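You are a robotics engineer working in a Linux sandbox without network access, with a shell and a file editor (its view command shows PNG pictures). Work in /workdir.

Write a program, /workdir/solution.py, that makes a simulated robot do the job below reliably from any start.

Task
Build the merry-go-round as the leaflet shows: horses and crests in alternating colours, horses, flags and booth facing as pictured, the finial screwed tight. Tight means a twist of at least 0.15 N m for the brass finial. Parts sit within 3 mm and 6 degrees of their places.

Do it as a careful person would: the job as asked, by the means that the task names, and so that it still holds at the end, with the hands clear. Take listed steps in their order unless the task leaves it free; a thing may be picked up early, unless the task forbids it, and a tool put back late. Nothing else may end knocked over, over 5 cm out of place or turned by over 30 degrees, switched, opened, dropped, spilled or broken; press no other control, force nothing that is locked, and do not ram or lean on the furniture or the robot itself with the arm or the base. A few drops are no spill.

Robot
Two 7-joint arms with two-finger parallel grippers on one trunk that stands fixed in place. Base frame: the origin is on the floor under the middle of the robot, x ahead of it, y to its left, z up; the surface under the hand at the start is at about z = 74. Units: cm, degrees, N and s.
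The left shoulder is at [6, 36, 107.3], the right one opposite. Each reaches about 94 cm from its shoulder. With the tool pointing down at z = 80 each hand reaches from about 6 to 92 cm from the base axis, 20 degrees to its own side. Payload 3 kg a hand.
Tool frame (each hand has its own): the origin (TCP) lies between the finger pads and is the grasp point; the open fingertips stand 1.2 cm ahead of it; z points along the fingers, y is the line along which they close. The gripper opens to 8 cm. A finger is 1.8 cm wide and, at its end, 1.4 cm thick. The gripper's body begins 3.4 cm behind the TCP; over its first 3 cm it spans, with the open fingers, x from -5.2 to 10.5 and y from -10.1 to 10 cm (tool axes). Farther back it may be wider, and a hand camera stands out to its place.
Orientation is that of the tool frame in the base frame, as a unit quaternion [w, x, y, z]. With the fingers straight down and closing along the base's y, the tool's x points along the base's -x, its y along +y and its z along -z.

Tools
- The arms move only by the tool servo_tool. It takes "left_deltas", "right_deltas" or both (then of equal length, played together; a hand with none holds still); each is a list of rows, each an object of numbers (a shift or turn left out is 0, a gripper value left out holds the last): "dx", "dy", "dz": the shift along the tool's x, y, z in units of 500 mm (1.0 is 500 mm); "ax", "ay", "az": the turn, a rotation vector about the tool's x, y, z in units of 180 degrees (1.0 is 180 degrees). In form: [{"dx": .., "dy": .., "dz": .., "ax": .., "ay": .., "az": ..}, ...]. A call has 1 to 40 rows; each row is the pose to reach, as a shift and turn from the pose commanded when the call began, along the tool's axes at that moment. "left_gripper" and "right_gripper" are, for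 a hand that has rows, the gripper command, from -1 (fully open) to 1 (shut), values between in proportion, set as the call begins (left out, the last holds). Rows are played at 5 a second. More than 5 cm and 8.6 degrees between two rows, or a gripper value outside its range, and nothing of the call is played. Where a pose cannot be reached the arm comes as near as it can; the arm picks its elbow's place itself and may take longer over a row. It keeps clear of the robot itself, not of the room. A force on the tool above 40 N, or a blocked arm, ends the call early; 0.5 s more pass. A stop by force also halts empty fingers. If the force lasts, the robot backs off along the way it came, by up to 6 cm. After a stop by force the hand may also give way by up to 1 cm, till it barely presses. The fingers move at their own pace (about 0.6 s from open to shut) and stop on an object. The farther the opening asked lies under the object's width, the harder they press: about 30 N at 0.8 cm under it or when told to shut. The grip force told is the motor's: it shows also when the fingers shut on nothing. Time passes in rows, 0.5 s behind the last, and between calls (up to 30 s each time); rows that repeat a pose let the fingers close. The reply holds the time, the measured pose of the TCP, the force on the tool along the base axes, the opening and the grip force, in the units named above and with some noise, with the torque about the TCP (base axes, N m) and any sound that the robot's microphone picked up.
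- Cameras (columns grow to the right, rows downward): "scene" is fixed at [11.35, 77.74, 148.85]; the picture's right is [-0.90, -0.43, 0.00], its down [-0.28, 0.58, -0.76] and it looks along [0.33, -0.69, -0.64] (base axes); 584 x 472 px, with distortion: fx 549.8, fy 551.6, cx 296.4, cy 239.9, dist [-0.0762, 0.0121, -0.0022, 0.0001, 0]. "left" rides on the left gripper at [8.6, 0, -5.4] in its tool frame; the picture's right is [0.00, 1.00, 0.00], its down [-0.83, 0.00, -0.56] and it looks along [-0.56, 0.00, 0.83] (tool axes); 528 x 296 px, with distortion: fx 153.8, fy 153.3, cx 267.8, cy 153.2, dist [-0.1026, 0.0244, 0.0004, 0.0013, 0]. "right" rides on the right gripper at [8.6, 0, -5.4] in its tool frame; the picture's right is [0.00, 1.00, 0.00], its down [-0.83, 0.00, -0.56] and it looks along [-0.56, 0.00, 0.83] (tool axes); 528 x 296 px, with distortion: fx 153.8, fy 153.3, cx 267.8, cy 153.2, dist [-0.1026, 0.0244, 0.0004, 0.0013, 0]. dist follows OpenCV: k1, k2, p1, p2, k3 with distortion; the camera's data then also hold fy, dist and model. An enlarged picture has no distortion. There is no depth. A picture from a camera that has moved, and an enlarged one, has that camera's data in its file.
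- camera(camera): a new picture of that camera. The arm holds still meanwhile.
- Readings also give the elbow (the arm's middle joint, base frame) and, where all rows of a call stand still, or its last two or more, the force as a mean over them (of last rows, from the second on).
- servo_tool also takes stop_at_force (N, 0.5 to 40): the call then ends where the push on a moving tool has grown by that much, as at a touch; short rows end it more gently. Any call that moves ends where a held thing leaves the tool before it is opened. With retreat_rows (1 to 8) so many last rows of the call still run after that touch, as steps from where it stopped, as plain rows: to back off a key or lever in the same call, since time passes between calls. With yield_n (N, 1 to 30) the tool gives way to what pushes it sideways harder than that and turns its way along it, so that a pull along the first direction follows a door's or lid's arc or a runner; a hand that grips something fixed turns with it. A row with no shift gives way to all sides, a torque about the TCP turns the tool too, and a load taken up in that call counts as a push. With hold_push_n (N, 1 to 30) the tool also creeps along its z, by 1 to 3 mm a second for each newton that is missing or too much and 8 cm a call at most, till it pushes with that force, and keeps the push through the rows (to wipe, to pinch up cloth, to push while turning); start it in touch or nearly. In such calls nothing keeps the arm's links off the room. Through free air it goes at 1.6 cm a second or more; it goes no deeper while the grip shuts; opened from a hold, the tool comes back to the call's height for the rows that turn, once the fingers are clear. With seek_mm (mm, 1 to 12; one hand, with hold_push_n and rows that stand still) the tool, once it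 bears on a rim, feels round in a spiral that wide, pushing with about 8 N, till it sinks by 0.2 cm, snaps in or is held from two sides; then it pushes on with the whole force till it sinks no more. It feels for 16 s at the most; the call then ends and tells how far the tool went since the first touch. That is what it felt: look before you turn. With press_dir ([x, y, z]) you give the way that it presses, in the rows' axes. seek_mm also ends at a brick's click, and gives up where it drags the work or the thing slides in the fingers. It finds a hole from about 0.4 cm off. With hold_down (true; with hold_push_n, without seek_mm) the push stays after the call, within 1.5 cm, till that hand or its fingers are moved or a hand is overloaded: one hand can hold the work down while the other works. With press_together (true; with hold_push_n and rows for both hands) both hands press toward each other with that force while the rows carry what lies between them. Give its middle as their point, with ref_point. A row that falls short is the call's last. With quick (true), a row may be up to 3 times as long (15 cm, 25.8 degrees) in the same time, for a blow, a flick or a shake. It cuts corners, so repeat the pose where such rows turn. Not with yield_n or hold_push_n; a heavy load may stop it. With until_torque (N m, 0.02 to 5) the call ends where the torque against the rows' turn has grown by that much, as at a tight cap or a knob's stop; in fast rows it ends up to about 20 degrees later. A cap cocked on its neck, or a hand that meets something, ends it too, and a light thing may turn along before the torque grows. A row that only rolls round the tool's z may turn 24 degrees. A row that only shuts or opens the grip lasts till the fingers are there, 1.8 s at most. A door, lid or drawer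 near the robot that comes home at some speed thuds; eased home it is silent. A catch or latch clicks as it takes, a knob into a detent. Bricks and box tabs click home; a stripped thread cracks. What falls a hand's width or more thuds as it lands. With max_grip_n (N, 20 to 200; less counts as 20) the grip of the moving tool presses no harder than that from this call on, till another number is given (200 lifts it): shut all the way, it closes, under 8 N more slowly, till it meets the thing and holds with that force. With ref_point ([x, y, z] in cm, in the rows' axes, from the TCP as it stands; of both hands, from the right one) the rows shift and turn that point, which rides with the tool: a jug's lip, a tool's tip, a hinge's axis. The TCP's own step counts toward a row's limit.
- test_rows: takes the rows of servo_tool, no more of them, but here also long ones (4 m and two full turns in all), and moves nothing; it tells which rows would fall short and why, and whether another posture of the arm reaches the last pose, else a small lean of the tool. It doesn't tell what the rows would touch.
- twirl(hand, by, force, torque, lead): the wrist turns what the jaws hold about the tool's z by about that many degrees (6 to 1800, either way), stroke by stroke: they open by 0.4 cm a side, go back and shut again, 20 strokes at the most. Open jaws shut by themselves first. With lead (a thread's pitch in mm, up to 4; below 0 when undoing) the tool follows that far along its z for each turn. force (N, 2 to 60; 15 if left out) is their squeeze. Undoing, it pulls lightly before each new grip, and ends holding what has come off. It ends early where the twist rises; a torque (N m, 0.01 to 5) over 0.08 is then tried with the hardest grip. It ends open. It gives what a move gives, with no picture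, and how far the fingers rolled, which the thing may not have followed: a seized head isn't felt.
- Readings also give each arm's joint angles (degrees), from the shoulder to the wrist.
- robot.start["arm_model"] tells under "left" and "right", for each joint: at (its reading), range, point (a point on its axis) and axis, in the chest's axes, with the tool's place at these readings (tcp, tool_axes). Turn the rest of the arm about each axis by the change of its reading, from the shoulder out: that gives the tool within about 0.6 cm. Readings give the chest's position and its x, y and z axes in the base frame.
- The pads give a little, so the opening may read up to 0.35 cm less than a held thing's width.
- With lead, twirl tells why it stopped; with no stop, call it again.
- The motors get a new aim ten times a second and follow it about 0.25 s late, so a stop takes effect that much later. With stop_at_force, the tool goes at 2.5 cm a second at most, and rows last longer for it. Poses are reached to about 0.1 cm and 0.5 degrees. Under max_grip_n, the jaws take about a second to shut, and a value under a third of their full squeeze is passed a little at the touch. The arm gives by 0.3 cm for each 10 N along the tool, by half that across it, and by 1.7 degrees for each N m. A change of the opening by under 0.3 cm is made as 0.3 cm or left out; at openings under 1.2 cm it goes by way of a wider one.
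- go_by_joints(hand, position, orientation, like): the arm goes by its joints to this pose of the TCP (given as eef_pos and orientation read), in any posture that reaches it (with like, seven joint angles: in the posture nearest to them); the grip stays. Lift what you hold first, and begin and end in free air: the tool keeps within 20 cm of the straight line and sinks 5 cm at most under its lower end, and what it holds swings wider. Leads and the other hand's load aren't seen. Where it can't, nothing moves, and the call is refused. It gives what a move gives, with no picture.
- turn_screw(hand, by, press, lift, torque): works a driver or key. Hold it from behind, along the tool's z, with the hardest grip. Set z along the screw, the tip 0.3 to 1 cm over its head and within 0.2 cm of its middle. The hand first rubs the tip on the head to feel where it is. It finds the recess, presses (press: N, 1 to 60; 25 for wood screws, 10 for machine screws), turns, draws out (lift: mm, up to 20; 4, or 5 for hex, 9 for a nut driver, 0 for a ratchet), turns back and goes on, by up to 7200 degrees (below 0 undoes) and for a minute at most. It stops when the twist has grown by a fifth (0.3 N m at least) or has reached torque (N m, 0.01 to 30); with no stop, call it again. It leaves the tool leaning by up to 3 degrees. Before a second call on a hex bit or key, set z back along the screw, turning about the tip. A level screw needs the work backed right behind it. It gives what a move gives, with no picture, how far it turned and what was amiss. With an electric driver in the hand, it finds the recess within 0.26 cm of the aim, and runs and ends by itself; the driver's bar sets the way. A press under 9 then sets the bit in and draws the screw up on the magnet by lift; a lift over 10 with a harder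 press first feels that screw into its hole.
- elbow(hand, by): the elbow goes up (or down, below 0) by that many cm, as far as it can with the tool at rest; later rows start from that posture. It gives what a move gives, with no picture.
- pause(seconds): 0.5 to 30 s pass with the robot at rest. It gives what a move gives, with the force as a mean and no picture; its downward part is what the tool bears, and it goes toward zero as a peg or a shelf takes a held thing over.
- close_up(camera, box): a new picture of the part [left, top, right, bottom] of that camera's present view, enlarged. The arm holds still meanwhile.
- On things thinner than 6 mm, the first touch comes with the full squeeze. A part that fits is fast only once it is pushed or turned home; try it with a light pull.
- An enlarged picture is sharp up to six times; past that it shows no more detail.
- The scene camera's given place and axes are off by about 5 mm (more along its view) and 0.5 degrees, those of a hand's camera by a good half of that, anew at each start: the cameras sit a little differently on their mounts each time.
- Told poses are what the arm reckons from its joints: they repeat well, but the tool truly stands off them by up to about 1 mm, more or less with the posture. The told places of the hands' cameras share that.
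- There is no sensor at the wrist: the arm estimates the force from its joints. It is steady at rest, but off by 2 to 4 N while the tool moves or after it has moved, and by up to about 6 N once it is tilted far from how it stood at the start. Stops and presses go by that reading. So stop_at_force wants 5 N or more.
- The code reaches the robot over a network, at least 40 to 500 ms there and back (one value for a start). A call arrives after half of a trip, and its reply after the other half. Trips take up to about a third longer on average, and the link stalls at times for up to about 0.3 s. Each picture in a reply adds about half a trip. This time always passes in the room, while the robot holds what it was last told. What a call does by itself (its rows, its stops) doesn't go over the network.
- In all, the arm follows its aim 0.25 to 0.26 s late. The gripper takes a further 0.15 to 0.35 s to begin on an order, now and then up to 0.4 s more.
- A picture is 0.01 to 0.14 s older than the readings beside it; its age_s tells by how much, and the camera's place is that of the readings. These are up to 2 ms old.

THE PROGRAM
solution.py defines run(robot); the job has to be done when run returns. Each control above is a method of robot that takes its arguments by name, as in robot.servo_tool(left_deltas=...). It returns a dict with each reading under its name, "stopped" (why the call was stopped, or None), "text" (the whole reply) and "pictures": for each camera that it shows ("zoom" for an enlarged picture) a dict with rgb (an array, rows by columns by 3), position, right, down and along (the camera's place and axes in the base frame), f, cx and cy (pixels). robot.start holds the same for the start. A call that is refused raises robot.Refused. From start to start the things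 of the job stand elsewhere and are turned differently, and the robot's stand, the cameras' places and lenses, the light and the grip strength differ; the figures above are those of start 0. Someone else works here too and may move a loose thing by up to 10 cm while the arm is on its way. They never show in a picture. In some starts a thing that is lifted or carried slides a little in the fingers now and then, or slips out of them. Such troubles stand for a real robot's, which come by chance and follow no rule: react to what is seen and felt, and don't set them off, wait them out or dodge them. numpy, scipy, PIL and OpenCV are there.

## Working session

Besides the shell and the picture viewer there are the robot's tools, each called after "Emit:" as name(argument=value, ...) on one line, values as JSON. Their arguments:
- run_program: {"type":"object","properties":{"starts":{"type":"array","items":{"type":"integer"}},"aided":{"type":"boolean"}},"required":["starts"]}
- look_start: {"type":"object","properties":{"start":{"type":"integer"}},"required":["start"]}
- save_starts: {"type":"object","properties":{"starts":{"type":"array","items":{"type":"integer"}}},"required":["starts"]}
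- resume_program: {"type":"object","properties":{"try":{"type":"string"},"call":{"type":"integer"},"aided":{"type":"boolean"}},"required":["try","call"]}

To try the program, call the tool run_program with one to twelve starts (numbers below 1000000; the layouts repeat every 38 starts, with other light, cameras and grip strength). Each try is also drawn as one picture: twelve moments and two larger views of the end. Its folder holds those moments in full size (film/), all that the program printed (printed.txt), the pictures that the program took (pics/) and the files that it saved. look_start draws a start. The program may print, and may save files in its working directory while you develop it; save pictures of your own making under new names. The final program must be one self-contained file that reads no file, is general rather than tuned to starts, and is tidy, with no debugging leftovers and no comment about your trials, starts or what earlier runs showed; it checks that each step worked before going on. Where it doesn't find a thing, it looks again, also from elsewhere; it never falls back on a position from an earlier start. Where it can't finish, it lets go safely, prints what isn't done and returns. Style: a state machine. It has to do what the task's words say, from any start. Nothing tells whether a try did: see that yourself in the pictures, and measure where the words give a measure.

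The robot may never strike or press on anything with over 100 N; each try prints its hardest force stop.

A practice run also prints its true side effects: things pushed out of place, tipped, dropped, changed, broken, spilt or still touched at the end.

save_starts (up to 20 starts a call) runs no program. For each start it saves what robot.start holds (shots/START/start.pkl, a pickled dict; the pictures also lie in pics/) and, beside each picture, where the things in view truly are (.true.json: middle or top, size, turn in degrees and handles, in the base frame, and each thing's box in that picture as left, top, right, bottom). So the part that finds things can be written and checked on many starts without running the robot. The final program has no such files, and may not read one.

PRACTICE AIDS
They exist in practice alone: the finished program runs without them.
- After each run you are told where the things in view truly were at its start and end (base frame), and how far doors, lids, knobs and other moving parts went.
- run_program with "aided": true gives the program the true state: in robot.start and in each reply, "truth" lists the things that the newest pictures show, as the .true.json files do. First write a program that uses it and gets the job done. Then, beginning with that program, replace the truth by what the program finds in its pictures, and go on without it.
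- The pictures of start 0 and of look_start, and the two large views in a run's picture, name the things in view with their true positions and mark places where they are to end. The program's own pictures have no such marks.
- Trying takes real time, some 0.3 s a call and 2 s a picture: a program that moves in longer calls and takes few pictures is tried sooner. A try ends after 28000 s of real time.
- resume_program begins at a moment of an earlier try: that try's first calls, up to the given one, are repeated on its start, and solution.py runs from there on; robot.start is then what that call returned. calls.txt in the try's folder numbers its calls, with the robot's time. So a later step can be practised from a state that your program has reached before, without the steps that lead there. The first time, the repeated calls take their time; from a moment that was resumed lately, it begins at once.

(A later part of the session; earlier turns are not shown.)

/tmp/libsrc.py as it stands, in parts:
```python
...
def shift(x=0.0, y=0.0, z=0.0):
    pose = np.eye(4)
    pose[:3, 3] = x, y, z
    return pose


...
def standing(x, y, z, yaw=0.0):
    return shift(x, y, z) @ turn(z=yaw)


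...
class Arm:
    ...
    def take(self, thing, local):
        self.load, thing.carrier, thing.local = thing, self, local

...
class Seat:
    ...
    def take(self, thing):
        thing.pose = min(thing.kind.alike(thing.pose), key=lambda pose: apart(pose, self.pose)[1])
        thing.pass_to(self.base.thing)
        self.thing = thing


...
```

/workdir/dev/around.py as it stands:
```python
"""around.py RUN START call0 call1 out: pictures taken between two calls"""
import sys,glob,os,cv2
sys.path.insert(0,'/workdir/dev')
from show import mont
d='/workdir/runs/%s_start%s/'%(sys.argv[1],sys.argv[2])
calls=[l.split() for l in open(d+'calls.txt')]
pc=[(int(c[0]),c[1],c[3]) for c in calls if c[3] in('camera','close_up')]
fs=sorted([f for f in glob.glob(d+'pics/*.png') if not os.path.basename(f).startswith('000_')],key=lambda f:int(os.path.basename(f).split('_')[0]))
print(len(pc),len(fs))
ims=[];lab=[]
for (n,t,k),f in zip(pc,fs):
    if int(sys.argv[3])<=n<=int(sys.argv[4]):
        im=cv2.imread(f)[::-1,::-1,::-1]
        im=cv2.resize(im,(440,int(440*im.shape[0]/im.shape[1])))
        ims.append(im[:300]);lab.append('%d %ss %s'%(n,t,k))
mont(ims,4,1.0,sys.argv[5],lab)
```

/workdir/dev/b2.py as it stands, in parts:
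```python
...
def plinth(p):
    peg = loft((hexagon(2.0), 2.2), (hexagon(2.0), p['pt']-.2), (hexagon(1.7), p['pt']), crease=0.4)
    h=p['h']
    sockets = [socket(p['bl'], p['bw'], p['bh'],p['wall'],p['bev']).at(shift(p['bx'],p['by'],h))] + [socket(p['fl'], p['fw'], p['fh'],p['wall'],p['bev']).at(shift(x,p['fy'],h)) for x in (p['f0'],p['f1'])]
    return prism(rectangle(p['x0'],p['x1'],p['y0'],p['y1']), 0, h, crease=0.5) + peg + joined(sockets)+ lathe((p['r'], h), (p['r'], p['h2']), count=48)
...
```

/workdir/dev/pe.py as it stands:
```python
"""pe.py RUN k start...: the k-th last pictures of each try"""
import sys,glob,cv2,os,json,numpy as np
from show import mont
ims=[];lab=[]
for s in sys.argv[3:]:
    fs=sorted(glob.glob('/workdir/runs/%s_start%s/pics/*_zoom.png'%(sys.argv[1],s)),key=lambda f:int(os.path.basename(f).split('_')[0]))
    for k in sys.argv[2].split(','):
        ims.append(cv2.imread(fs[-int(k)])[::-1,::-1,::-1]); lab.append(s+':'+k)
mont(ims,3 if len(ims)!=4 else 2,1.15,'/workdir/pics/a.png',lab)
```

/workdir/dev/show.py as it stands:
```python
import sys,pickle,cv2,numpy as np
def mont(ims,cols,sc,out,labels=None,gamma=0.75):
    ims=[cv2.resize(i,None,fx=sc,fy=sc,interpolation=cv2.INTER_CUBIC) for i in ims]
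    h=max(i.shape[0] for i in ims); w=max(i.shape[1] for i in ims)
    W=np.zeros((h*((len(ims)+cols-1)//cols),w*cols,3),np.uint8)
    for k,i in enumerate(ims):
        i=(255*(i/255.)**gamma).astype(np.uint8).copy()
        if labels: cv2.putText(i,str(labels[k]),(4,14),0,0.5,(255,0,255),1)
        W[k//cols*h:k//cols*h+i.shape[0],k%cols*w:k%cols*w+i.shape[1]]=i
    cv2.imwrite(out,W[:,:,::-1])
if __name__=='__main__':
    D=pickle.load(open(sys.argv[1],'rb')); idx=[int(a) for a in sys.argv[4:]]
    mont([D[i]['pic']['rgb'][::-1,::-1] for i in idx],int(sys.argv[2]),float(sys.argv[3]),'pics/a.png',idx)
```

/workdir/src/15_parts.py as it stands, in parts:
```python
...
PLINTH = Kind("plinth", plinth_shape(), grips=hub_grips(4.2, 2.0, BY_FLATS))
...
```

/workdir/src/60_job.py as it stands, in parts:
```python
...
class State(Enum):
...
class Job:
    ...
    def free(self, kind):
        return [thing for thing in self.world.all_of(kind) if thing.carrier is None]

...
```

Emit:
run_program(starts=[264], aided=true)

```text
start 264: the program ran to its end; ended at 74 s after 59 calls; force stops 0; side effects: none; picture: runs/056_start264/film.png
truly, at the start (base frame, cm): fairground plinth middle [71.3, 9.5, 76.9], turned 163.0 degrees; round platform middle [81.7, 51.7, 75.8], turned -46.0 degrees; carousel horse middle [68.5, 48.5, 78.6], turned -91.0 degrees; carousel horse middle [63.2, 41.5, 78.6], turned -91.0 degrees; carousel horse middle [85.2, 29.2, 78.6], turned -91.0 degrees; carousel horse middle [63.3, 48.5, 78.6], turned -91.0 degrees; carousel horse middle [80.6, 29.3, 78.6], turned -91.0 degrees; carousel horse middle [76.0, 29.3, 78.6], turned -91.0 degrees; centre column middle [66.4, -28.4, 80.3], turned -171.0 degrees; upper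 deck middle [83.3, -29.7, 75.5], turned -122.0 degrees; painted crest middle [62.5, -13.2, 76.3], turned -90.0 degrees; painted crest middle [67.1, -13.2, 76.3], turned -90.0 degrees; painted crest middle [76.3, -13.2, 76.3], turned -90.0 degrees; painted crest middle [71.7, -13.2, 76.3], turned -90.0 degrees; painted crest middle [80.9, -13.2, 76.3], turned -90.0 degrees; painted crest middle [85.5, -13.2, 76.3], turned -90.0 degrees
truly, at the end (base frame, cm): fairground plinth middle [71.3, 9.5, 76.9], turned 163.0 degrees; round platform middle [81.7, 51.7, 75.8], turned -46.0 degrees; carousel horse middle [68.5, 48.5, 78.6], turned -91.0 degrees; carousel horse middle [63.2, 41.5, 78.6], turned -91.0 degrees; carousel horse middle [85.2, 29.2, 78.6], turned -91.0 degrees; carousel horse middle [63.3, 48.5, 78.6], turned -91.0 degrees; carousel horse middle [80.6, 29.3, 78.6], turned -91.0 degrees; carousel horse middle [76.0, 29.3, 78.6], turned -91.0 degrees; centre column middle [66.4, -28.4, 80.3], turned -171.0 degrees; upper deck middle [83.3, -29.7, 75.5], turned -122.0 degrees; painted crest middle [62.5, -13.2, 76.3], turned -90.0 degrees; painted crest middle [67.1, -13.2, 76.3], turned -90.0 degrees; painted crest middle [76.3, -13.2, 76.3], turned -90.0 degrees; painted crest middle [71.7, -13.2, 76.3], turned -90.0 degrees; painted crest middle [80.9, -13.2, 76.3], turned -90.0 degrees; painted crest middle [85.5, -13.2, 76.3], turned -90.0 degrees
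Not done: platform, white horse, brown horse, white horse, brown horse, white horse, brown horse, column, upper deck, teal crest, blue crest, blue crest, teal crest, blue crest, teal crest, canopy, finial, booth, flag, flag
seated 0 attempts 00000000000000000000 pinches 00000000000000000000 calls 59 real 82 cpu 41 MB 299
```

```bash
cd /workdir && ls runs/056_start264/st; cat > dev/h_264.py <<'EOF'
def hook(job,state):
    for a in job.arms.values(): a.aim=a.pose; a.load=None
    W=job.world; pl=job.plinth.thing; job.move=None
    pl.pose=standing(67.3,3.5,W.table,-90)@shift(*(-PLINTH.shape.middle*(1,1,0)))
    for s in job.seats[:7]:
        th=job.free(s.kind)[0]; th.pose=s.pose; s.take(th); s.is_new=True; s.attempts=1
    job.missing=[]
    return State.PLAN
EOF
f=$(ls runs/056_start264/st/*PLAN.pkl | tail -1); echo "{'limit':500,'seats':8,'hook':'/workdir/dev/h_264.py','resume':'/workdir/$f'}" > dev/cfg.txt; cat dev/cfg.txt
```

```text
0024_SURVEY.pkl
0059_PLAN.pkl
{'limit':500,'seats':8,'hook':'/workdir/dev/h_264.py','resume':'/workdir/runs/056_start264/st/0059_PLAN.pkl'}
```

Emit:
resume_program(try="055_start264", call=286, aided=true)

```text
start 264: the program ran to its end; ended at 771 s after 145 calls; force stops 0; side effects: none; picture: runs/057_start264/film.png
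truly, at the start (base frame, cm): fairground plinth middle [71.3, 9.5, 76.9], turned 163.0 degrees; round platform middle [81.7, 51.7, 75.8], turned -46.0 degrees; carousel horse middle [68.5, 48.5, 78.6], turned -91.0 degrees; carousel horse middle [63.2, 41.5, 78.6], turned -91.0 degrees; carousel horse middle [85.2, 29.2, 78.6], turned -91.0 degrees; carousel horse middle [63.3, 48.5, 78.6], turned -91.0 degrees; carousel horse middle [80.6, 29.3, 78.6], turned -91.0 degrees; carousel horse middle [76.0, 29.3, 78.6], turned -91.0 degrees; centre column middle [66.4, -28.4, 80.3], turned -171.0 degrees; upper deck middle [83.3, -29.7, 75.5], turned -122.0 degrees; painted crest middle [62.5, -13.2, 76.3], turned -90.0 degrees; painted crest middle [67.1, -13.2, 76.3], turned -90.0 degrees; painted crest middle [76.3, -13.2, 76.3], turned -90.0 degrees; painted crest middle [71.7, -13.2, 76.3], turned -90.0 degrees; painted crest middle [80.9, -13.2, 76.3], turned -90.0 degrees; painted crest middle [85.5, -13.2, 76.3], turned -90.0 degrees
truly, at the end (base frame, cm): fairground plinth middle [67.3, 3.6, 76.9], turned -90.0 degrees; round platform middle [69.0, 3.6, 77.3], turned -30.0 degrees; carousel horse middle [71.8, -1.0, 80.7], turned 30.0 degrees; carousel horse middle [66.4, -1.1, 80.7], turned -30.0 degrees; carousel horse middle [71.6, 8.3, 80.7], turned 150.0 degrees; carousel horse middle [66.2, 8.2, 80.7], turned -150.0 degrees; carousel horse middle [63.6, 3.5, 80.7], turned -90.0 degrees; carousel horse middle [74.4, 3.7, 80.7], turned 89.0 degrees; centre column middle [69.0, 3.6, 84.0], turned -151.0 degrees; upper deck middle [83.3, -29.7, 75.5], turned -122.0 degrees; painted crest middle [62.5, -13.2, 76.3], turned -90.0 degrees; painted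 crest middle [67.1, -13.2, 76.3], turned -90.0 degrees; painted crest middle [76.3, -13.2, 76.3], turned -90.0 degrees; painted crest middle [71.7, -13.2, 76.3], turned -90.0 degrees; painted crest middle [80.9, -13.2, 76.3], turned -90.0 degrees; painted crest middle [85.5, -13.2, 76.3], turned -90.0 degrees
Not done: upper deck, teal crest, blue crest, blue crest, teal crest, blue crest, teal crest, canopy, finial, booth, flag, flag
seated 8 attempts 11111112100000000000 pinches 00000200000000000000 calls 204 real 208 cpu 42 MB 261
```

```bash
cd /workdir && grep -v "^  #" runs/057_start264/log.txt | grep -n "white horse\|^[A-Z]\|PINCH" | cut -c1-210 | head -70; grep -A14 "PINCH" runs/057_start264/log.txt | grep "#" | grep servo | cut -c1-150 | tail -8
```

```text
1:PLAN call 59 real 0
2:INSPECT call 59 real 0
7:    fit white horse v[62, 65, 68, 74, 77, 80] s0.15 e 0.76 p 0.38 n  884 d [-0.   -0.01 -0.01 -0.08  0.16 -0.26] lean 0.3 TRUE err [-0.02 -0.09  0.01] yaw -0.1 tilt 0 0.5s
9:    fit white horse v[62, 65, 68, 74, 77, 80] s0.15 e 0.70 p 0.44 n  752 d [ 0.06 -0.02 -0.01  0.04 -0.54 -0.09] lean 0.3 TRUE err [-0.06 -0.07 -0.  ] yaw -0.1 tilt 0 0.7s
11:    fit white horse v[62, 65, 68, 74, 77, 80] s0.15 e 0.73 p 0.34 n  746 d [-0.02  0.02  0.01 -4.02  0.46  0.16] lean 3.8 TRUE err [ 0.13  0.18 -0.13] yaw -0.1 tilt 5 0.6s
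13:PLAN call 80 real 32
14:STRAIGHTEN call 80 real 32
15:  PINCH 5 left yaw -120 lean 0 cost 2.4
20:RELEASE call 91 real 50
21:CHECK call 93 real 54
24:    fit white horse v[94] s0.15 e 0.74 p 0.47 n  328 d [ 0.1   0.02  0.12  1.19 -0.61  0.39] lean 3.0 TRUE err [0.08 0.04 0.05] yaw 0.2 tilt 5 0.2s
25:PLAN call 94 real 55
26:INSPECT call 94 real 55
29:    fit white horse v[98, 101, 104, 109, 112, 115] s0.15 e 0.78 p 0.37 n  880 d [ 0.02  0.01 -0.    0.12 -0.28  0.21] lean 0.2 TRUE err [-0.04 -0.   -0.02] yaw -0.1 tilt 0 0.7s
31:    fit white horse v[98, 101, 104, 109, 112, 115] s0.15 e 0.71 p 0.44 n  758 d [-0.01 -0.02  0.01 -0.07  0.28  0.02] lean 0.1 TRUE err [-0.03 -0.05 -0.03] yaw 0.0 tilt 0 0.7s
33:    fit white horse v[98, 101, 104, 109, 112, 115] s0.15 e 0.74 p 0.35 n  747 d [-0.03 -0.01 -0.11 -1.07  0.81 -0.12] lean 3.7 TRUE err [ 0.06  0.03 -0.03] yaw 0.3 tilt 5 0.5s
35:PLAN call 115 real 85
36:STRAIGHTEN call 115 real 85
37:  PINCH 5 left yaw -120 lean 0 cost 2.3
42:RELEASE call 127 real 108
43:CHECK call 129 real 111
46:    fit white horse v[130] s0.15 e 0.89 p 0.49 n  288 d [ 0.01 -0.1   0.01  3.81 -0.54 -0.02] lean 0.2 TRUE err [ 0.04 -0.01  0.03] yaw 0.0 tilt 0 0.2s
47:PLAN call 130 real 112
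48:INSPECT call 130 real 112
51:    fit white horse v[134, 137, 140, 146, 149, 152] s0.15 e 0.79 p 0.37 n  881 d [-0.01 -0.01 -0.01 -0.07  0.12 -0.04] lean 0.2 TRUE err [-0.04 -0.06 -0.04] yaw 0.1 tilt 0 0.6s
53:    fit white horse v[134, 137, 140, 146, 149, 152] s0.15 e 0.70 p 0.43 n  750 d [-0.01 -0.01  0.    0.01  0.02  0.05] lean 0.1 TRUE err [-0.01 -0.11 -0.05] yaw 0.1 tilt 0 0.8s
55:    fit white horse v[134, 137, 140, 146, 149, 152] s0.15 e 0.71 p 0.40 n  757 d [ 0.01  0.04 -0.03  0.45  0.4   0.87] lean 0.7 TRUE err [ 0.05 -0.03 -0.03] yaw 0.1 tilt 0 0.5s
57:PLAN call 152 real 140
58:APPROACH call 152 real 142 finial left REST at [57.97 -8.44 74.96] yaws -26 30 leans 30 10 cost 5.82 None
60:SEARCH call 161 real 161
65:PLAN call 185 real 183
66:APPROACH call 185 real 184 column right seat at [ 66.37 -28.4   80.15] yaws -15 -0 leans 0 0 cost 2.60 None
68:GRASP call 188 real 186
70:LIFT call 191 real 190
72:CARRY call 194 real 193
73:ALIGN call 196 real 197
80:INSERT call 200 real 201
81:RELEASE call 201 real 204
82:CHECK call 203 real 206
86:PLAN call 204 real 207
  #117 servo_tool r rows 21 t 612 pos [ 47.94 -49.92 102.04] F [0.1 0.1 1.8] Tz 0.04 gap 3.47 gf 0.0 J [-139   26  123  141  -26   57    2]  
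  #120 servo_tool l rows 23 t 622 pos [71.56  7.92 89.83] F [-2.1  0.7 -0.7] Tz 0.03 gap 2.15 gf 0.0 J [-10  51  46  84 -39  63 -76]  
  #122 servo_tool l rows 10 t 625 pos [71.43  7.86 86.13] F [-1.3 -0.1  1. ] Tz 0.09 gap 2.15 gf 0.0 J [-10  53  44  85 -41  58 -76]  
  #124 servo_tool l rows 7 t 628 pos [71.38  7.82 84.02] F [-1.4  1.5 -0.3] Tz 0.08 gap 2.15 gf 0.1 J [ -9  55  42  84 -42  57 -75]  
  #125 servo_tool l rows 5 t 629 pos [71.63  8.13 84.02] F [-2.2  0.8  0.1] Tz 0.03 gap 2.15 gf 0.1 J [ -9  55  42  84 -41  57 -76]  
  #126 servo_tool l rows 3 t 632 pos [71.63  8.13 84.03] F [-2.3  1.   0. ] Tz 0.03 gap 0.55 gf 23.2 J [ -9  55  42  84 -41  57 -76]  
  #127 servo_tool l rows 6 t 634 pos [71.86  8.52 84.02] F [-2.3 -1.3 -0.6] Tz 0.10 gap 0.55 gf 23.1 J [-11  56  44  84 -39  57 -78]  
  #128 servo_tool l rows 3 t 636 pos [71.86  8.52 84.02] F [-1.9 -0.7 -0.6] Tz 0.10 gap 2.15 gf 0.0 J [-11  56  44  84 -39  57 -78]  
```

```bash
cd /workdir && cat src/*.py > solution.py && cp solution.py dev/final_058.py && python -m py_compile solution.py && diff solution.py dev/final_054.py; awk 'length>122' solution.py | wc -l; grep -n "open(\|pickle\|truth" solution.py | head; cd dev && python pe.py 055 2 264 265 266 267 268 269 && cp /workdir/pics/a.png /workdir/pics/e1.png && python pe.py 055 2 270 271 272 273 274 275 && cp /workdir/pics/a.png /workdir/pics/e2.png
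```

```text
2400,2401d2399
<             if seat.pinches > 1:
<                 self.tip_back()
2408,2415d2405
< 
<     def tip_back(self):
<         """A pinch leaves a lean along the pads as it is, so the hand tips the part back about its foot."""
<         move, closing = self.move, self.move.grip.pose[:3, 1]
<         lean = untwist(inv(move.seat.pose) @ move.thing.pose)[3:] @ closing
<         if abs(lean) > 2:
<             back = twist(np.r_[0, 0, 0, -np.clip(lean, -8, 8) * closing])
<             move.arm.move(move.seat.pose @ back @ move.grip.pose, step=0.15, angle=1.5, stop_at_force=8)
0
```

Emit:
run_program(starts=[276,277,278,279,280,281,282,283,284,285,298,299])

```text
start 276: the program ran to its end; ended at 1532 s after 736 calls; force stops 0; side effects: none; picture: runs/058_start276/film.png
truly, at the start (base frame, cm): fairground plinth middle [71.9, -4.8, 76.9], turned -104.0 degrees; round platform middle [78.0, 41.8, 75.8], turned -141.0 degrees; carousel horse middle [63.2, 37.4, 78.6], turned -90.0 degrees; carousel horse middle [58.0, 30.4, 78.6], turned -90.0 degrees; carousel horse middle [80.2, 18.5, 78.6], turned -90.0 degrees; carousel horse middle [58.0, 37.4, 78.6], turned -90.0 degrees; carousel horse middle [75.6, 18.5, 78.6], turned -90.0 degrees; carousel horse middle [71.0, 18.5, 78.6], turned -90.0 degrees; centre column middle [60.2, -31.4, 80.3], turned -176.0 degrees; upper deck middle [76.1, -40.5, 75.5], turned -55.0 degrees; painted crest middle [56.4, -24.5, 76.3], turned -87.0 degrees; painted crest middle [61.0, -24.3, 76.3], turned -87.0 degrees; painted crest middle [70.2, -23.9, 76.3], turned -87.0 degrees; painted crest middle [65.6, -24.1, 76.3], turned -87.0 degrees; painted crest middle [74.8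, -23.7, 76.3], turned -87.0 degrees; painted crest middle [79.4, -23.4, 76.3], turned -87.0 degrees
truly, at the end (base frame, cm): fairground plinth middle [64.0, -0.9, 76.9], turned -90.0 degrees; round platform middle [65.7, -0.9, 77.3], turned 151.0 degrees; carousel horse middle [68.6, -5.4, 80.7], turned 31.0 degrees; carousel horse middle [63.2, -5.6, 80.7], turned -29.0 degrees; carousel horse middle [68.3, 3.9, 80.7], turned 151.0 degrees; carousel horse middle [62.9, 3.7, 80.7], turned -149.0 degrees; carousel horse middle [60.3, -1.0, 80.7], turned -89.0 degrees; carousel horse middle [71.1, -0.7, 80.7], turned 91.0 degrees; centre column middle [65.7, -0.9, 84.0], turned 150.0 degrees; upper deck middle [65.7, -0.9, 85.6], turned -30.0 degrees; painted crest middle [69.1, 5.0, 86.9], turned 150.0 degrees; painted crest middle [72.4, -1.0, 86.9], turned -90.0 degrees; painted crest middle [69.0, -6.8, 86.9], turned -151.0 degrees; painted crest middle [62.3, 5.0, 86.9], turned -150.0 degrees; painted crest middle [58.9, -0.9, 86.9], turned -90.0 degrees; painted crest middle [62.3, -6.8, 86.9], turned 149.0 degrees
The merry-go-round is built and its finial is tight.

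start 277: the program ran to its end; ended at 2004 s after 934 calls; force stops 0; side effects: none; picture: runs/058_start277/film.png
truly, at the start (base frame, cm): fairground plinth middle [68.0, -1.7, 76.9], turned -86.0 degrees; round platform middle [71.7, 35.8, 75.8], turned 6.0 degrees; carousel horse middle [58.9, 38.1, 78.6], turned -92.0 degrees; carousel horse middle [53.4, 31.2, 78.6], turned -92.0 degrees; carousel horse middle [75.2, 18.5, 78.6], turned -92.0 degrees; carousel horse middle [53.7, 38.2, 78.6], turned -92.0 degrees; carousel horse middle [70.6, 18.7, 78.6], turned -92.0 degrees; carousel horse middle [66.0, 18.8, 78.6], turned -92.0 degrees; centre column middle [57.8, -34.7, 80.3], turned -63.0 degrees; upper deck middle [73.0, -39.7, 75.5], turned -4.0 degrees; painted crest middle [52.6, -26.0, 76.3], turned -87.0 degrees; painted crest middle [57.2, -25.7, 76.3], turned -87.0 degrees; painted crest middle [66.4, -25.2, 76.3], turned -87.0 degrees; painted crest middle [61.8, -25.5, 76.3], turned -87.0 degrees; painted crest middle [71.0, -25.0, 76.3], turned -87.0 degrees; painted crest middle [75.6, -24.7, 76.3], turned -87.0 degrees
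truly, at the end (base frame, cm): fairground plinth middle [62.1, -1.8, 76.9], turned -90.0 degrees; round platform middle [63.9, -1.8, 77.3], turned 30.0 degrees; carousel horse middle [61.3, -6.5, 80.7], turned -30.0 degrees; carousel horse middle [66.7, -6.5, 80.7], turned 30.0 degrees; carousel horse middle [61.1, 2.8, 80.7], turned -150.0 degrees; carousel horse middle [58.5, -1.9, 80.7], turned -90.0 degrees; centre column middle [63.9, -1.8, 84.0], turned -90.0 degrees; upper deck middle [63.9, -1.8, 85.6], turned -31.0 degrees; painted crest middle [67.3, 4.0, 86.9], turned 149.0 degrees; painted crest middle [70.6, -1.9, 86.9], turned -91.0 degrees; painted crest middle [57.1, -1.7, 86.9], turned 89.0 degrees; painted crest middle [60.6, 4.1, 86.9], turned 29.0 degrees; painted crest middle [67.2, -7.7, 86.9], turned -151.0 degrees; painted crest middle [60.4, -7.7, 86.9], turned -31.0 degrees; striped roof middle [63.9, -1.9, 87.0], turned -34.0 degrees; ticket booth middle [54.4, 4.4, 78.1], turned -90.0 degrees
Not done: flag

start 278: the program ran to its end; ended at 1308 s after 755 calls; force stops 0; side effects: none; picture: runs/058_start278/film.png
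truly, at the start (base frame, cm): fairground plinth middle [59.7, -4.6, 76.9], turned 87.0 degrees; round platform middle [63.7, 41.6, 75.8], turned 42.0 degrees; carousel horse middle [51.6, 38.2, 78.6], turned -87.0 degrees; carousel horse middle [46.9, 30.9, 78.6], turned -87.0 degrees; carousel horse middle [69.7, 20.2, 78.6], turned -87.0 degrees; carousel horse middle [46.4, 37.9, 78.6], turned -87.0 degrees; carousel horse middle [65.2, 20.0, 78.6], turned -87.0 degrees; carousel horse middle [60.6, 19.7, 78.6], turned -87.0 degrees; centre column middle [54.7, -29.7, 80.3], turned -2.0 degrees; upper deck middle [66.9, -37.7, 75.5], turned 92.0 degrees; painted crest middle [46.8, -21.3, 76.3], turned -87.0 degrees; painted crest middle [51.4, -21.0, 76.3], turned -87.0 degrees; painted crest middle [60.5, -20.6, 76.3], turned -87.0 degrees; painted crest middle [56.0, -20.8, 76.3], turned -87.0 degrees; painted crest middle [65.1, -20.4, 76.3], turned -87.0 degrees; painted crest middle [69.7, -20.1, 76.3], turned -87.0 degrees
truly, at the end (base frame, cm): fairground plinth middle [59.7, -2.6, 76.9], turned -90.0 degrees; round platform middle [61.4, -2.6, 77.3], turned 31.0 degrees; carousel horse middle [64.2, -7.2, 80.7], turned 30.0 degrees; carousel horse middle [58.8, -7.3, 80.7], turned -30.0 degrees; carousel horse middle [64.0, 2.1, 80.7], turned 151.0 degrees; carousel horse middle [58.6, 2.0, 80.7], turned -149.0 degrees; carousel horse middle [56.0, -2.7, 80.7], turned -89.0 degrees; carousel horse middle [66.8, -2.5, 80.7], turned 90.0 degrees; centre column middle [61.4, -2.6, 84.0], turned 29.0 degrees; upper deck middle [61.4, -2.6, 85.6], turned 90.0 degrees; painted crest middle [64.8, 3.2, 86.9], turned 149.0 degrees; painted crest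 middle [68.2, -2.7, 86.9], turned -91.0 degrees; painted crest middle [64.8, -8.5, 86.9], turned -151.0 degrees; painted crest middle [58.0, 3.3, 86.9], turned -151.0 degrees; painted crest middle [54.6, -2.5, 86.9], turned -91.0 degrees; painted crest middle [57.9, -8.4, 86.9], turned -31.0 degrees
The merry-go-round is built and its finial is tight.

start 279: the program ran to its end; ended at 1259 s after 731 calls; force stops 0; side effects: none; picture: runs/058_start279/film.png
truly, at the start (base frame, cm): fairground plinth middle [60.1, 7.2, 76.9], turned 11.0 degrees; round platform middle [72.2, 44.5, 75.8], turned -69.0 degrees; carousel horse middle [52.9, 48.6, 78.6], turned -97.0 degrees; carousel horse middle [46.8, 42.4, 78.6], turned -97.0 degrees; carousel horse middle [67.3, 27.6, 78.6], turned -97.0 degrees; carousel horse middle [47.7, 49.3, 78.6], turned -97.0 degrees; carousel horse middle [62.7, 28.2, 78.6], turned -97.0 degrees; carousel horse middle [58.2, 28.8, 78.6], turned -97.0 degrees; centre column middle [49.7, -22.8, 80.3], turned -102.0 degrees; upper deck middle [64.4, -28.2, 75.5], turned -90.0 degrees; painted crest middle [47.5, -13.2, 76.3], turned -90.0 degrees; painted crest middle [52.1, -13.2, 76.3], turned -90.0 degrees; painted crest middle [61.3, -13.2, 76.3], turned -90.0 degrees; painted crest middle [56.7, -13.2, 76.3], turned -90.0 degrees; painted crest middle [65.9, -13.2, 76.3], turned -90.0 degrees; painted crest middle [70.5, -13.2, 76.3], turned -90.0 degrees
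truly, at the end (base frame, cm): fairground plinth middle [58.0, 7.2, 76.9], turned -90.0 degrees; round platform middle [59.7, 7.2, 77.3], turned -91.0 degrees; carousel horse middle [62.4, 11.9, 80.7], turned 150.0 degrees; carousel horse middle [57.0, 2.5, 80.7], turned -31.0 degrees; carousel horse middle [62.4, 2.5, 80.7], turned 29.0 degrees; carousel horse middle [57.0, 11.9, 80.7], turned -151.0 degrees; carousel horse middle [54.3, 7.2, 80.7], turned -91.0 degrees; carousel horse middle [65.1, 7.2, 80.7], turned 89.0 degrees; centre column middle [59.7, 7.2, 84.0], turned -90.0 degrees; upper deck middle [59.7, 7.2, 85.6], turned -90.0 degrees; painted crest middle [63.1, 13.1, 86.9], turned 150.0 degrees; painted crest middle [66.5, 7.2, 86.9], turned -90.0 degrees; painted crest middle [63.1, 1.3, 86.9], turned -150.0 degrees; painted crest middle [56.3, 13.1, 86.9], turned 30.0 degrees; painted crest middle [52.9, 7.2, 86.9], turned -90.0 degrees; painted crest middle [56.3, 1.3, 86.9], turned 150.0 degrees
The merry-go-round is built and its finial is tight.

start 280: the program ran to its end; ended at 1603 s after 801 calls; force stops 0; side effects: none; picture: runs/058_start280/film.png
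truly, at the start (base frame, cm): fairground plinth middle [50.4, -8.3, 76.9], turned -168.0 degrees; round platform middle [56.3, 36.7, 75.8], turned -153.0 degrees; carousel horse middle [43.2, 32.4, 78.6], turned -90.0 degrees; carousel horse middle [38.0, 25.4, 78.6], turned -90.0 degrees; carousel horse middle [60.2, 13.4, 78.6], turned -90.0 degrees; carousel horse middle [38.0, 32.4, 78.6], turned -90.0 degrees; carousel horse middle [55.6, 13.4, 78.6], turned -90.0 degrees; carousel horse middle [51.0, 13.4, 78.6], turned -90.0 degrees; centre column middle [42.3, -36.4, 80.3], turned -98.0 degrees; upper deck middle [57.3, -47.9, 75.5], turned -115.0 degrees; painted crest middle [37.5, -28.2, 76.3], turned -90.0 degrees; painted crest middle [42.1, -28.2, 76.3], turned -90.0 degrees; painted crest middle [51.3, -28.2, 76.3], turned -90.0 degrees; painted crest middle [46.7, -28.2, 76.3], turned -90.0 degrees; painted crest middle [55.9, -28.2, 76.3], turned -90.0 degrees; painted crest middle [60.5, -28.2, 76.3], turned -90.0 degrees
truly, at the end (base frame, cm): fairground plinth middle [50.4, -8.2, 76.9], turned -90.0 degrees; round platform middle [52.0, -8.3, 77.3], turned -89.0 degrees; carousel horse middle [54.6, -3.5, 80.7], turned 152.0 degrees; carousel horse middle [57.4, -8.0, 80.7], turned 91.0 degrees; carousel horse middle [54.9, -12.8, 80.7], turned 31.0 degrees; carousel horse middle [49.2, -3.7, 80.7], turned -150.0 degrees; carousel horse middle [46.6, -8.4, 80.7], turned -89.0 degrees; carousel horse middle [49.5, -13.0, 80.7], turned -29.0 degrees; centre column middle [52.1, -8.3, 84.0], turned -90.0 degrees; upper deck middle [52.1, -8.3, 85.6], turned -90.0 degrees; painted crest middle [45.2, -8.2, 86.9], turned -90.0 degrees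; painted crest middle [58.8, -8.3, 86.9], turned -90.0 degrees; painted crest middle [55.5, -2.4, 86.9], turned 150.0 degrees; painted crest middle [48.7, -2.4, 86.9], turned 30.0 degrees; painted crest middle [55.4, -14.1, 86.9], turned -150.0 degrees; painted crest middle [48.6, -14.1, 86.9], turned 150.0 degrees
The merry-go-round is built and its finial is tight.

start 281: the program ran to its end; ended at 2400 s after 1106 calls; force stops 0; side effects: none; picture: runs/058_start281/film.png
truly, at the start (base frame, cm): fairground plinth middle [58.1, 0.3, 76.9], turned 103.0 degrees; round platform middle [71.1, 37.0, 75.8], turned 140.0 degrees; carousel horse middle [52.7, 40.2, 78.6], turned -90.0 degrees; carousel horse middle [47.4, 33.2, 78.6], turned -90.0 degrees; carousel horse middle [69.6, 21.2, 78.6], turned -90.0 degrees; carousel horse middle [47.5, 40.2, 78.6], turned -90.0 degrees; carousel horse middle [65.0, 21.2, 78.6], turned -90.0 degrees; carousel horse middle [60.4, 21.2, 78.6], turned -90.0 degrees; centre column middle [53.6, -33.9, 80.3], turned 92.0 degrees; upper deck middle [67.1, -35.0, 75.5], turned 9.0 degrees; painted crest middle [46.9, -22.9, 76.3], turned -86.0 degrees; painted crest middle [51.5, -22.6, 76.3], turned -86.0 degrees; painted crest middle [60.7, -21.9, 76.3], turned -86.0 degrees; painted crest middle [56.1, -22.2, 76.3], turned -86.0 degrees; painted crest middle [65.3, -21.5, 76.3], turned -86.0 degrees; painted crest middle [69.8, -21.2, 76.3], turned -86.0 degrees
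truly, at the end (base frame, cm): fairground plinth middle [51.9, -0.1, 76.9], turned -90.0 degrees; round platform middle [53.7, -0.1, 77.3], turned 150.0 degrees; carousel horse middle [56.3, 4.6, 80.7], turned 150.0 degrees; carousel horse middle [59.1, 0.0, 80.7], turned 90.0 degrees; carousel horse middle [56.4, -4.7, 80.7], turned 30.0 degrees; carousel horse middle [50.9, 4.5, 80.7], turned -149.0 degrees; carousel horse middle [48.3, -0.2, 80.7], turned -90.0 degrees; carousel horse middle [51.0, -4.8, 80.7], turned -30.0 degrees; centre column middle [53.6, -0.1, 84.0], turned 90.0 degrees; upper deck middle [53.6, -0.1, 85.6], turned 31.0 degrees; painted crest middle [57.0, 5.8, 86.9], turned 151.0 degrees; painted crest middle [60.4, 0.0, 86.9], turned 91.0 degrees; painted crest middle [57.1, -5.9, 86.9], turned -149.0 degrees; painted crest middle [50.2, 5.8, 86.9], turned 31.0 degrees; painted crest middle [46.8, -0.1, 86.9], turned 91.0 degrees; painted crest middle [50.3, -6.0, 86.9], turned -29.0 degrees
The merry-go-round is built and its finial is tight.

start 282: the program ran to its end; ended at 1244 s after 708 calls; force stops 0; side effects: none; picture: runs/058_start282/film.png
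truly, at the start (base frame, cm): fairground plinth middle [64.4, -3.0, 76.9], turned -96.0 degrees; round platform middle [76.4, 32.2, 75.8], turned -22.0 degrees; carousel horse middle [58.2, 36.8, 78.6], turned -93.0 degrees; carousel horse middle [52.7, 30.1, 78.6], turned -93.0 degrees; carousel horse middle [74.2, 16.9, 78.6], turned -93.0 degrees; carousel horse middle [53.1, 37.1, 78.6], turned -93.0 degrees; carousel horse middle [69.6, 17.2, 78.6], turned -93.0 degrees; carousel horse middle [65.0, 17.4, 78.6], turned -93.0 degrees; centre column middle [51.8, -41.3, 80.3], turned -132.0 degrees; upper deck middle [72.3, -43.3, 75.5], turned 14.0 degrees; painted crest middle [52.6, -26.9, 76.3], turned -89.0 degrees; painted crest middle [57.2, -26.9, 76.3], turned -89.0 degrees; painted crest middle [66.4, -26.8, 76.3], turned -89.0 degrees; painted crest middle [61.8, -26.8, 76.3], turned -89.0 degrees; painted crest middle [71.0, -26.7, 76.3], turned -89.0 degrees; painted crest middle [75.6, -26.7, 76.3], turned -89.0 degrees
truly, at the end (base frame, cm): fairground plinth middle [58.9, -8.2, 76.9], turned -96.0 degrees; round platform middle [60.6, -8.4, 77.3], turned -36.0 degrees; carousel horse middle [63.8, -4.0, 80.7], turned 144.0 degrees; carousel horse middle [57.5, -12.8, 80.7], turned -37.0 degrees; carousel horse middle [62.9, -13.3, 80.7], turned 24.0 degrees; carousel horse middle [58.4, -3.5, 80.7], turned -157.0 degrees; carousel horse middle [55.3, -7.9, 80.7], turned -96.0 degrees; carousel horse middle [66.0, -8.9, 80.7], turned 84.0 degrees; centre column middle [60.6, -8.3, 84.0], turned -156.0 degrees; upper deck middle [60.6, -8.3, 85.6], turned 23.0 degrees; painted crest middle [64.7, -2.9, 86.9], turned -37.0 degrees; painted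 crest middle [67.4, -9.2, 86.9], turned -97.0 degrees; painted crest middle [63.3, -14.6, 86.9], turned -157.0 degrees; painted crest middle [58.0, -2.1, 86.9], turned -157.0 degrees; painted crest middle [53.9, -7.5, 86.9], turned 83.0 degrees; painted crest middle [56.5, -13.7, 86.9], turned -37.0 degrees
The merry-go-round is built and its finial is tight.

start 283: the program ran to its end; ended at 1470 s after 694 calls; force stops 0; side effects: none; picture: runs/058_start283/film.png
truly, at the start (base frame, cm): fairground plinth middle [56.4, 8.3, 76.9], turned -137.0 degrees; round platform middle [67.5, 48.4, 75.8], turned 30.0 degrees; carousel horse middle [51.4, 50.3, 78.6], turned -97.0 degrees; carousel horse middle [45.4, 43.9, 78.6], turned -97.0 degrees; carousel horse middle [66.0, 29.4, 78.6], turned -97.0 degrees; carousel horse middle [46.2, 50.9, 78.6], turned -97.0 degrees; carousel horse middle [61.5, 30.0, 78.6], turned -97.0 degrees; carousel horse middle [56.9, 30.5, 78.6], turned -97.0 degrees; centre column middle [57.0, -20.0, 80.3], turned 71.0 degrees; upper deck middle [71.3, -29.3, 75.5], turned -1.0 degrees; painted crest middle [44.9, -12.5, 76.3], turned -86.0 degrees; painted crest middle [49.5, -12.2, 76.3], turned -86.0 degrees; painted crest middle [58.6, -11.6, 76.3], turned -86.0 degrees; painted crest middle [54.1, -11.9, 76.3], turned -86.0 degrees; painted crest middle [63.2, -11.2, 76.3], turned -86.0 degrees; painted crest middle [67.8, -10.9, 76.3], turned -86.0 degrees
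truly, at the end (base frame, cm): fairground plinth middle [56.3, 8.5, 76.9], turned -90.0 degrees; round platform middle [58.0, 8.5, 77.3], turned 30.0 degrees; carousel horse middle [60.6, 13.2, 80.7], turned 150.0 degrees; carousel horse middle [63.4, 8.5, 80.7], turned 90.0 degrees; carousel horse middle [60.7, 3.8, 80.7], turned 30.0 degrees; carousel horse middle [55.2, 13.0, 80.7], turned -150.0 degrees; carousel horse middle [52.6, 8.3, 80.7], turned -90.0 degrees; carousel horse middle [55.4, 3.7, 80.7], turned -30.0 degrees; centre column middle [58.0, 8.5, 84.0], turned 90.0 degrees; upper deck middle [58.0, 8.5, 85.6], turned -30.0 degrees; painted crest middle [61.4, 14.4, 86.9], turned -30.0 degrees; painted crest middle [64.8, 8.5, 86.9], turned -90.0 degrees; painted crest middle [51.2, 8.5, 86.9], turned -90.0 degrees; painted crest middle [54.6, 14.4, 86.9], turned 30.0 degrees; painted crest middle [61.5, 2.6, 86.9], turned -149.0 degrees; painted crest middle [54.7, 2.6, 86.9], turned -29.0 degrees
The merry-go-round is built and its finial is tight.

start 284: the program ran to its end; ended at 1425 s after 748 calls; force stops 0; side effects: none; picture: runs/058_start284/film.png
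truly, at the start (base frame, cm): fairground plinth middle [64.4, 12.5, 76.9], turned 97.0 degrees; round platform middle [75.2, 52.8, 75.8], turned -165.0 degrees; carousel horse middle [58.2, 52.4, 78.6], turned -90.0 degrees; carousel horse middle [53.0, 45.4, 78.6], turned -90.0 degrees; carousel horse middle [75.2, 33.4, 78.6], turned -90.0 degrees; carousel horse middle [53.0, 52.4, 78.6], turned -90.0 degrees; carousel horse middle [70.6, 33.4, 78.6], turned -90.0 degrees; carousel horse middle [66.0, 33.4, 78.6], turned -90.0 degrees; centre column middle [65.2, -23.1, 80.3], turned 163.0 degrees; upper deck middle [77.5, -23.9, 75.5], turned -174.0 degrees; painted crest middle [52.5, -8.2, 76.3], turned -90.0 degrees; painted crest middle [57.1, -8.2, 76.3], turned -90.0 degrees; painted crest middle [66.3, -8.2, 76.3], turned -90.0 degrees; painted crest middle [61.7, -8.2, 76.3], turned -90.0 degrees; painted crest middle [70.9, -8.2, 76.3], turned -90.0 degrees; painted crest middle [75.5, -8.2, 76.3], turned -90.0 degrees
truly, at the end (base frame, cm): fairground plinth middle [58.5, 8.5, 76.9], turned -91.0 degrees; round platform middle [60.2, 8.4, 77.3], turned -151.0 degrees; carousel horse middle [62.9, 13.1, 80.7], turned 149.0 degrees; carousel horse middle [57.5, 3.8, 80.7], turned -31.0 degrees; carousel horse middle [62.9, 3.8, 80.7], turned 29.0 degrees; carousel horse middle [57.6, 13.1, 80.7], turned -151.0 degrees; carousel horse middle [54.8, 8.4, 80.7], turned -91.0 degrees; carousel horse middle [65.6, 8.4, 80.7], turned 89.0 degrees; centre column middle [60.2, 8.4, 84.0], turned 149.0 degrees; upper deck middle [60.2, 8.4, 85.6], turned -152.0 degrees; painted crest middle [63.8, 14.2, 86.9], turned 148.0 degrees; painted crest middle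 [67.0, 8.1, 86.9], turned -92.0 degrees; painted crest middle [63.4, 2.4, 86.9], turned -152.0 degrees; painted crest middle [57.0, 14.4, 86.9], turned -152.0 degrees; painted crest middle [53.4, 8.7, 86.9], turned -92.0 degrees; painted crest middle [56.6, 2.7, 86.9], turned 148.0 degrees
The merry-go-round is built and its finial is tight.

start 285: the program ran to its end; ended at 1714 s after 740 calls; force stops 0; side effects: none; picture: runs/058_start285/film.png
truly, at the start (base frame, cm): fairground plinth middle [65.6, -3.4, 76.9], turned 3.0 degrees; round platform middle [71.1, 36.4, 75.8], turned -80.0 degrees; carousel horse middle [56.4, 40.3, 78.6], turned -86.0 degrees; carousel horse middle [51.7, 32.9, 78.6], turned -86.0 degrees; carousel horse middle [74.8, 22.6, 78.6], turned -86.0 degrees; carousel horse middle [51.2, 39.9, 78.6], turned -86.0 degrees; carousel horse middle [70.2, 22.3, 78.6], turned -86.0 degrees; carousel horse middle [65.6, 21.9, 78.6], turned -86.0 degrees; centre column middle [49.9, -34.3, 80.3], turned 154.0 degrees; upper deck middle [72.2, -42.1, 75.5], turned 112.0 degrees; painted crest middle [49.8, -26.3, 76.3], turned -83.0 degrees; painted crest middle [54.4, -25.7, 76.3], turned -83.0 degrees; painted crest middle [63.5, -24.6, 76.3], turned -83.0 degrees; painted crest middle [58.9, -25.2, 76.3], turned -83.0 degrees; painted crest middle [68.1, -24.0, 76.3], turned -83.0 degrees; painted crest middle [72.6, -23.5, 76.3], turned -83.0 degrees
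truly, at the end (base frame, cm): fairground plinth middle [61.6, -1.4, 76.9], turned -90.0 degrees; round platform middle [63.3, -1.5, 77.3], turned -90.0 degrees; carousel horse middle [65.9, 3.2, 80.7], turned 150.0 degrees; carousel horse middle [60.7, -6.2, 80.7], turned -30.0 degrees; carousel horse middle [66.1, -6.1, 80.7], turned 30.0 degrees; carousel horse middle [60.5, 3.1, 80.7], turned -150.0 degrees; carousel horse middle [57.9, -1.6, 80.7], turned -90.0 degrees; carousel horse middle [68.7, -1.4, 80.7], turned 90.0 degrees; centre column middle [63.3, -1.4, 84.0], turned 150.0 degrees; upper deck middle [63.3, -1.4, 85.6], turned 91.0 degrees; painted crest middle [66.6, 4.5, 86.9], turned -29.0 degrees; painted crest middle [70.1, -1.3, 86.9], turned -89.0 degrees; painted crest middle [66.8, -7.2, 86.9], turned 31.0 degrees; painted crest middle [59.8, 4.4, 86.9], turned 31.0 degrees; painted crest middle [56.5, -1.5, 86.9], turned 91.0 degrees; painted crest middle [60.0, -7.3, 86.9], turned -29.0 degrees
The merry-go-round is built and its finial is tight.

start 298: the program ran to its end; ended at 1618 s after 775 calls; force stops 0; side effects: none; picture: runs/058_start298/film.png
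truly, at the start (base frame, cm): fairground plinth middle [52.9, -10.6, 76.9], turned -11.0 degrees; round platform middle [63.7, 35.4, 75.8], turned 150.0 degrees; carousel horse middle [48.3, 32.3, 78.6], turned -90.0 degrees; carousel horse middle [43.1, 25.3, 78.6], turned -90.0 degrees; carousel horse middle [65.2, 13.2, 78.6], turned -90.0 degrees; carousel horse middle [43.1, 32.3, 78.6], turned -90.0 degrees; carousel horse middle [60.6, 13.2, 78.6], turned -90.0 degrees; carousel horse middle [56.0, 13.2, 78.6], turned -90.0 degrees; centre column middle [43.6, -38.1, 80.3], turned -95.0 degrees; upper deck middle [61.1, -45.9, 75.5], turned -2.0 degrees; painted crest middle [42.3, -29.4, 76.3], turned -95.0 degrees; painted crest middle [46.9, -29.8, 76.3], turned -95.0 degrees; painted crest middle [56.1, -30.6, 76.3], turned -95.0 degrees; painted crest middle [51.5, -30.2, 76.3], turned -95.0 degrees; painted crest middle [60.7, -31.0, 76.3], turned -95.0 degrees; painted crest middle [65.2, -31.4, 76.3], turned -95.0 degrees
truly, at the end (base frame, cm): fairground plinth middle [53.0, -10.6, 76.9], turned -90.0 degrees; round platform middle [54.7, -10.6, 77.3], turned 150.0 degrees; carousel horse middle [57.3, -5.9, 80.7], turned 150.0 degrees; carousel horse middle [52.1, -15.4, 80.7], turned -30.0 degrees; carousel horse middle [57.5, -15.2, 80.7], turned 30.0 degrees; carousel horse middle [51.9, -6.0, 80.7], turned -150.0 degrees; carousel horse middle [49.3, -10.7, 80.7], turned -90.0 degrees; carousel horse middle [60.1, -10.5, 80.7], turned 90.0 degrees; centre column middle [54.7, -10.6, 84.0], turned -90.0 degrees; upper deck middle [54.7, -10.6, 85.6], turned 30.0 degrees; painted crest middle [58.2, -4.8, 86.9], turned 149.0 degrees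; painted crest middle [61.5, -10.7, 86.9], turned -91.0 degrees; painted crest middle [58.1, -16.5, 86.9], turned -151.0 degrees; painted crest middle [51.3, -4.7, 86.9], turned -150.0 degrees; painted crest middle [47.9, -10.6, 86.9], turned -90.0 degrees; painted crest middle [51.3, -16.5, 86.9], turned 149.0 degrees
The merry-go-round is built and its finial is tight.

start 299: the program ran to its end; ended at 1331 s after 678 calls; force stops 0; side effects: none; picture: runs/058_start299/film.png
truly, at the start (base frame, cm): fairground plinth middle [50.8, 5.1, 76.9], turned -84.0 degrees; round platform middle [62.1, 47.1, 75.8], turned -13.0 degrees; carousel horse middle [48.2, 47.4, 78.6], turned -90.0 degrees; carousel horse middle [43.0, 40.4, 78.6], turned -90.0 degrees; carousel horse middle [65.2, 28.4, 78.6], turned -90.0 degrees; carousel horse middle [43.0, 47.4, 78.6], turned -90.0 degrees; carousel horse middle [60.6, 28.4, 78.6], turned -90.0 degrees; carousel horse middle [56.0, 28.4, 78.6], turned -90.0 degrees; centre column middle [42.8, -26.1, 80.3], turned -81.0 degrees; upper deck middle [65.6, -30.1, 75.5], turned -117.0 degrees; painted crest middle [39.5, -17.9, 76.3], turned -81.0 degrees; painted crest middle [44.0, -17.2, 76.3], turned -81.0 degrees; painted crest middle [53.1, -15.7, 76.3], turned -81.0 degrees; painted crest middle [48.6, -16.4, 76.3], turned -81.0 degrees; painted crest middle [57.7, -15.0, 76.3], turned -81.0 degrees; painted crest middle [62.2, -14.3, 76.3], turned -81.0 degrees
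truly, at the end (base frame, cm): fairground plinth middle [50.9, 5.0, 76.9], turned -84.0 degrees; round platform middle [52.6, 5.2, 77.3], turned -24.0 degrees; carousel horse middle [54.7, 10.2, 80.7], turned 156.0 degrees; carousel horse middle [50.5, 0.2, 80.7], turned -24.0 degrees; carousel horse middle [55.8, 0.9, 80.7], turned 36.0 degrees; carousel horse middle [49.4, 9.5, 80.7], turned -144.0 degrees; carousel horse middle [47.2, 4.6, 80.7], turned -84.0 degrees; carousel horse middle [57.9, 5.9, 80.7], turned 96.0 degrees; centre column middle [52.5, 5.2, 84.0], turned -24.0 degrees; upper deck middle [52.5, 5.2, 85.6], turned -144.0 degrees; painted crest middle [55.3, 11.4, 86.9], turned 156.0 degrees; painted crest middle [59.3, 5.9, 86.9], turned -84.0 degrees; painted crest middle [56.6, -0.3, 86.9], turned -144.0 degrees; painted crest middle [48.5, 10.7, 86.9], turned -144.0 degrees; painted crest middle [45.8, 4.5, 86.9], turned -84.0 degrees; painted crest middle [49.8, -1.0, 86.9], turned 156.0 degrees
The merry-go-round is built and its finial is tight.
```

```bash
cd /workdir; for s in $(seq 276 285) 298 299; do echo == $s $(grep ' camera' runs/058_start$s/calls.txt | awk 'NR>8 && (NR%4==1){printf "%s(%ss) ", $1,$2}'); done; cd dev; python pe.py 058 2 276 278 279 280 281 282 && cp /workdir/pics/a.png /workdir/pics/g1.png && python pe.py 058 2 283 284 285 298 299 277 && cp /workdir/pics/a.png /workdir/pics/g2.png; cd ..; python dev/around.py 058 277 655 760 pics/f1.png
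```

```text
== 276
== 277 735(1501.1s) 766(1612.5s) 797(1705.1s) 821(1772.2s) 849(1862.2s) 871(1904.2s) 887(1929.1s) 903(1953.6s) 919(1978.0s)
== 278 62(101.3s)
== 279
== 280
== 281 74(145.3s) 209(401.9s) 993(2140.8s)
== 282 74(120.0s)
== 283
== 284
== 285
== 298
== 299
300 300
```

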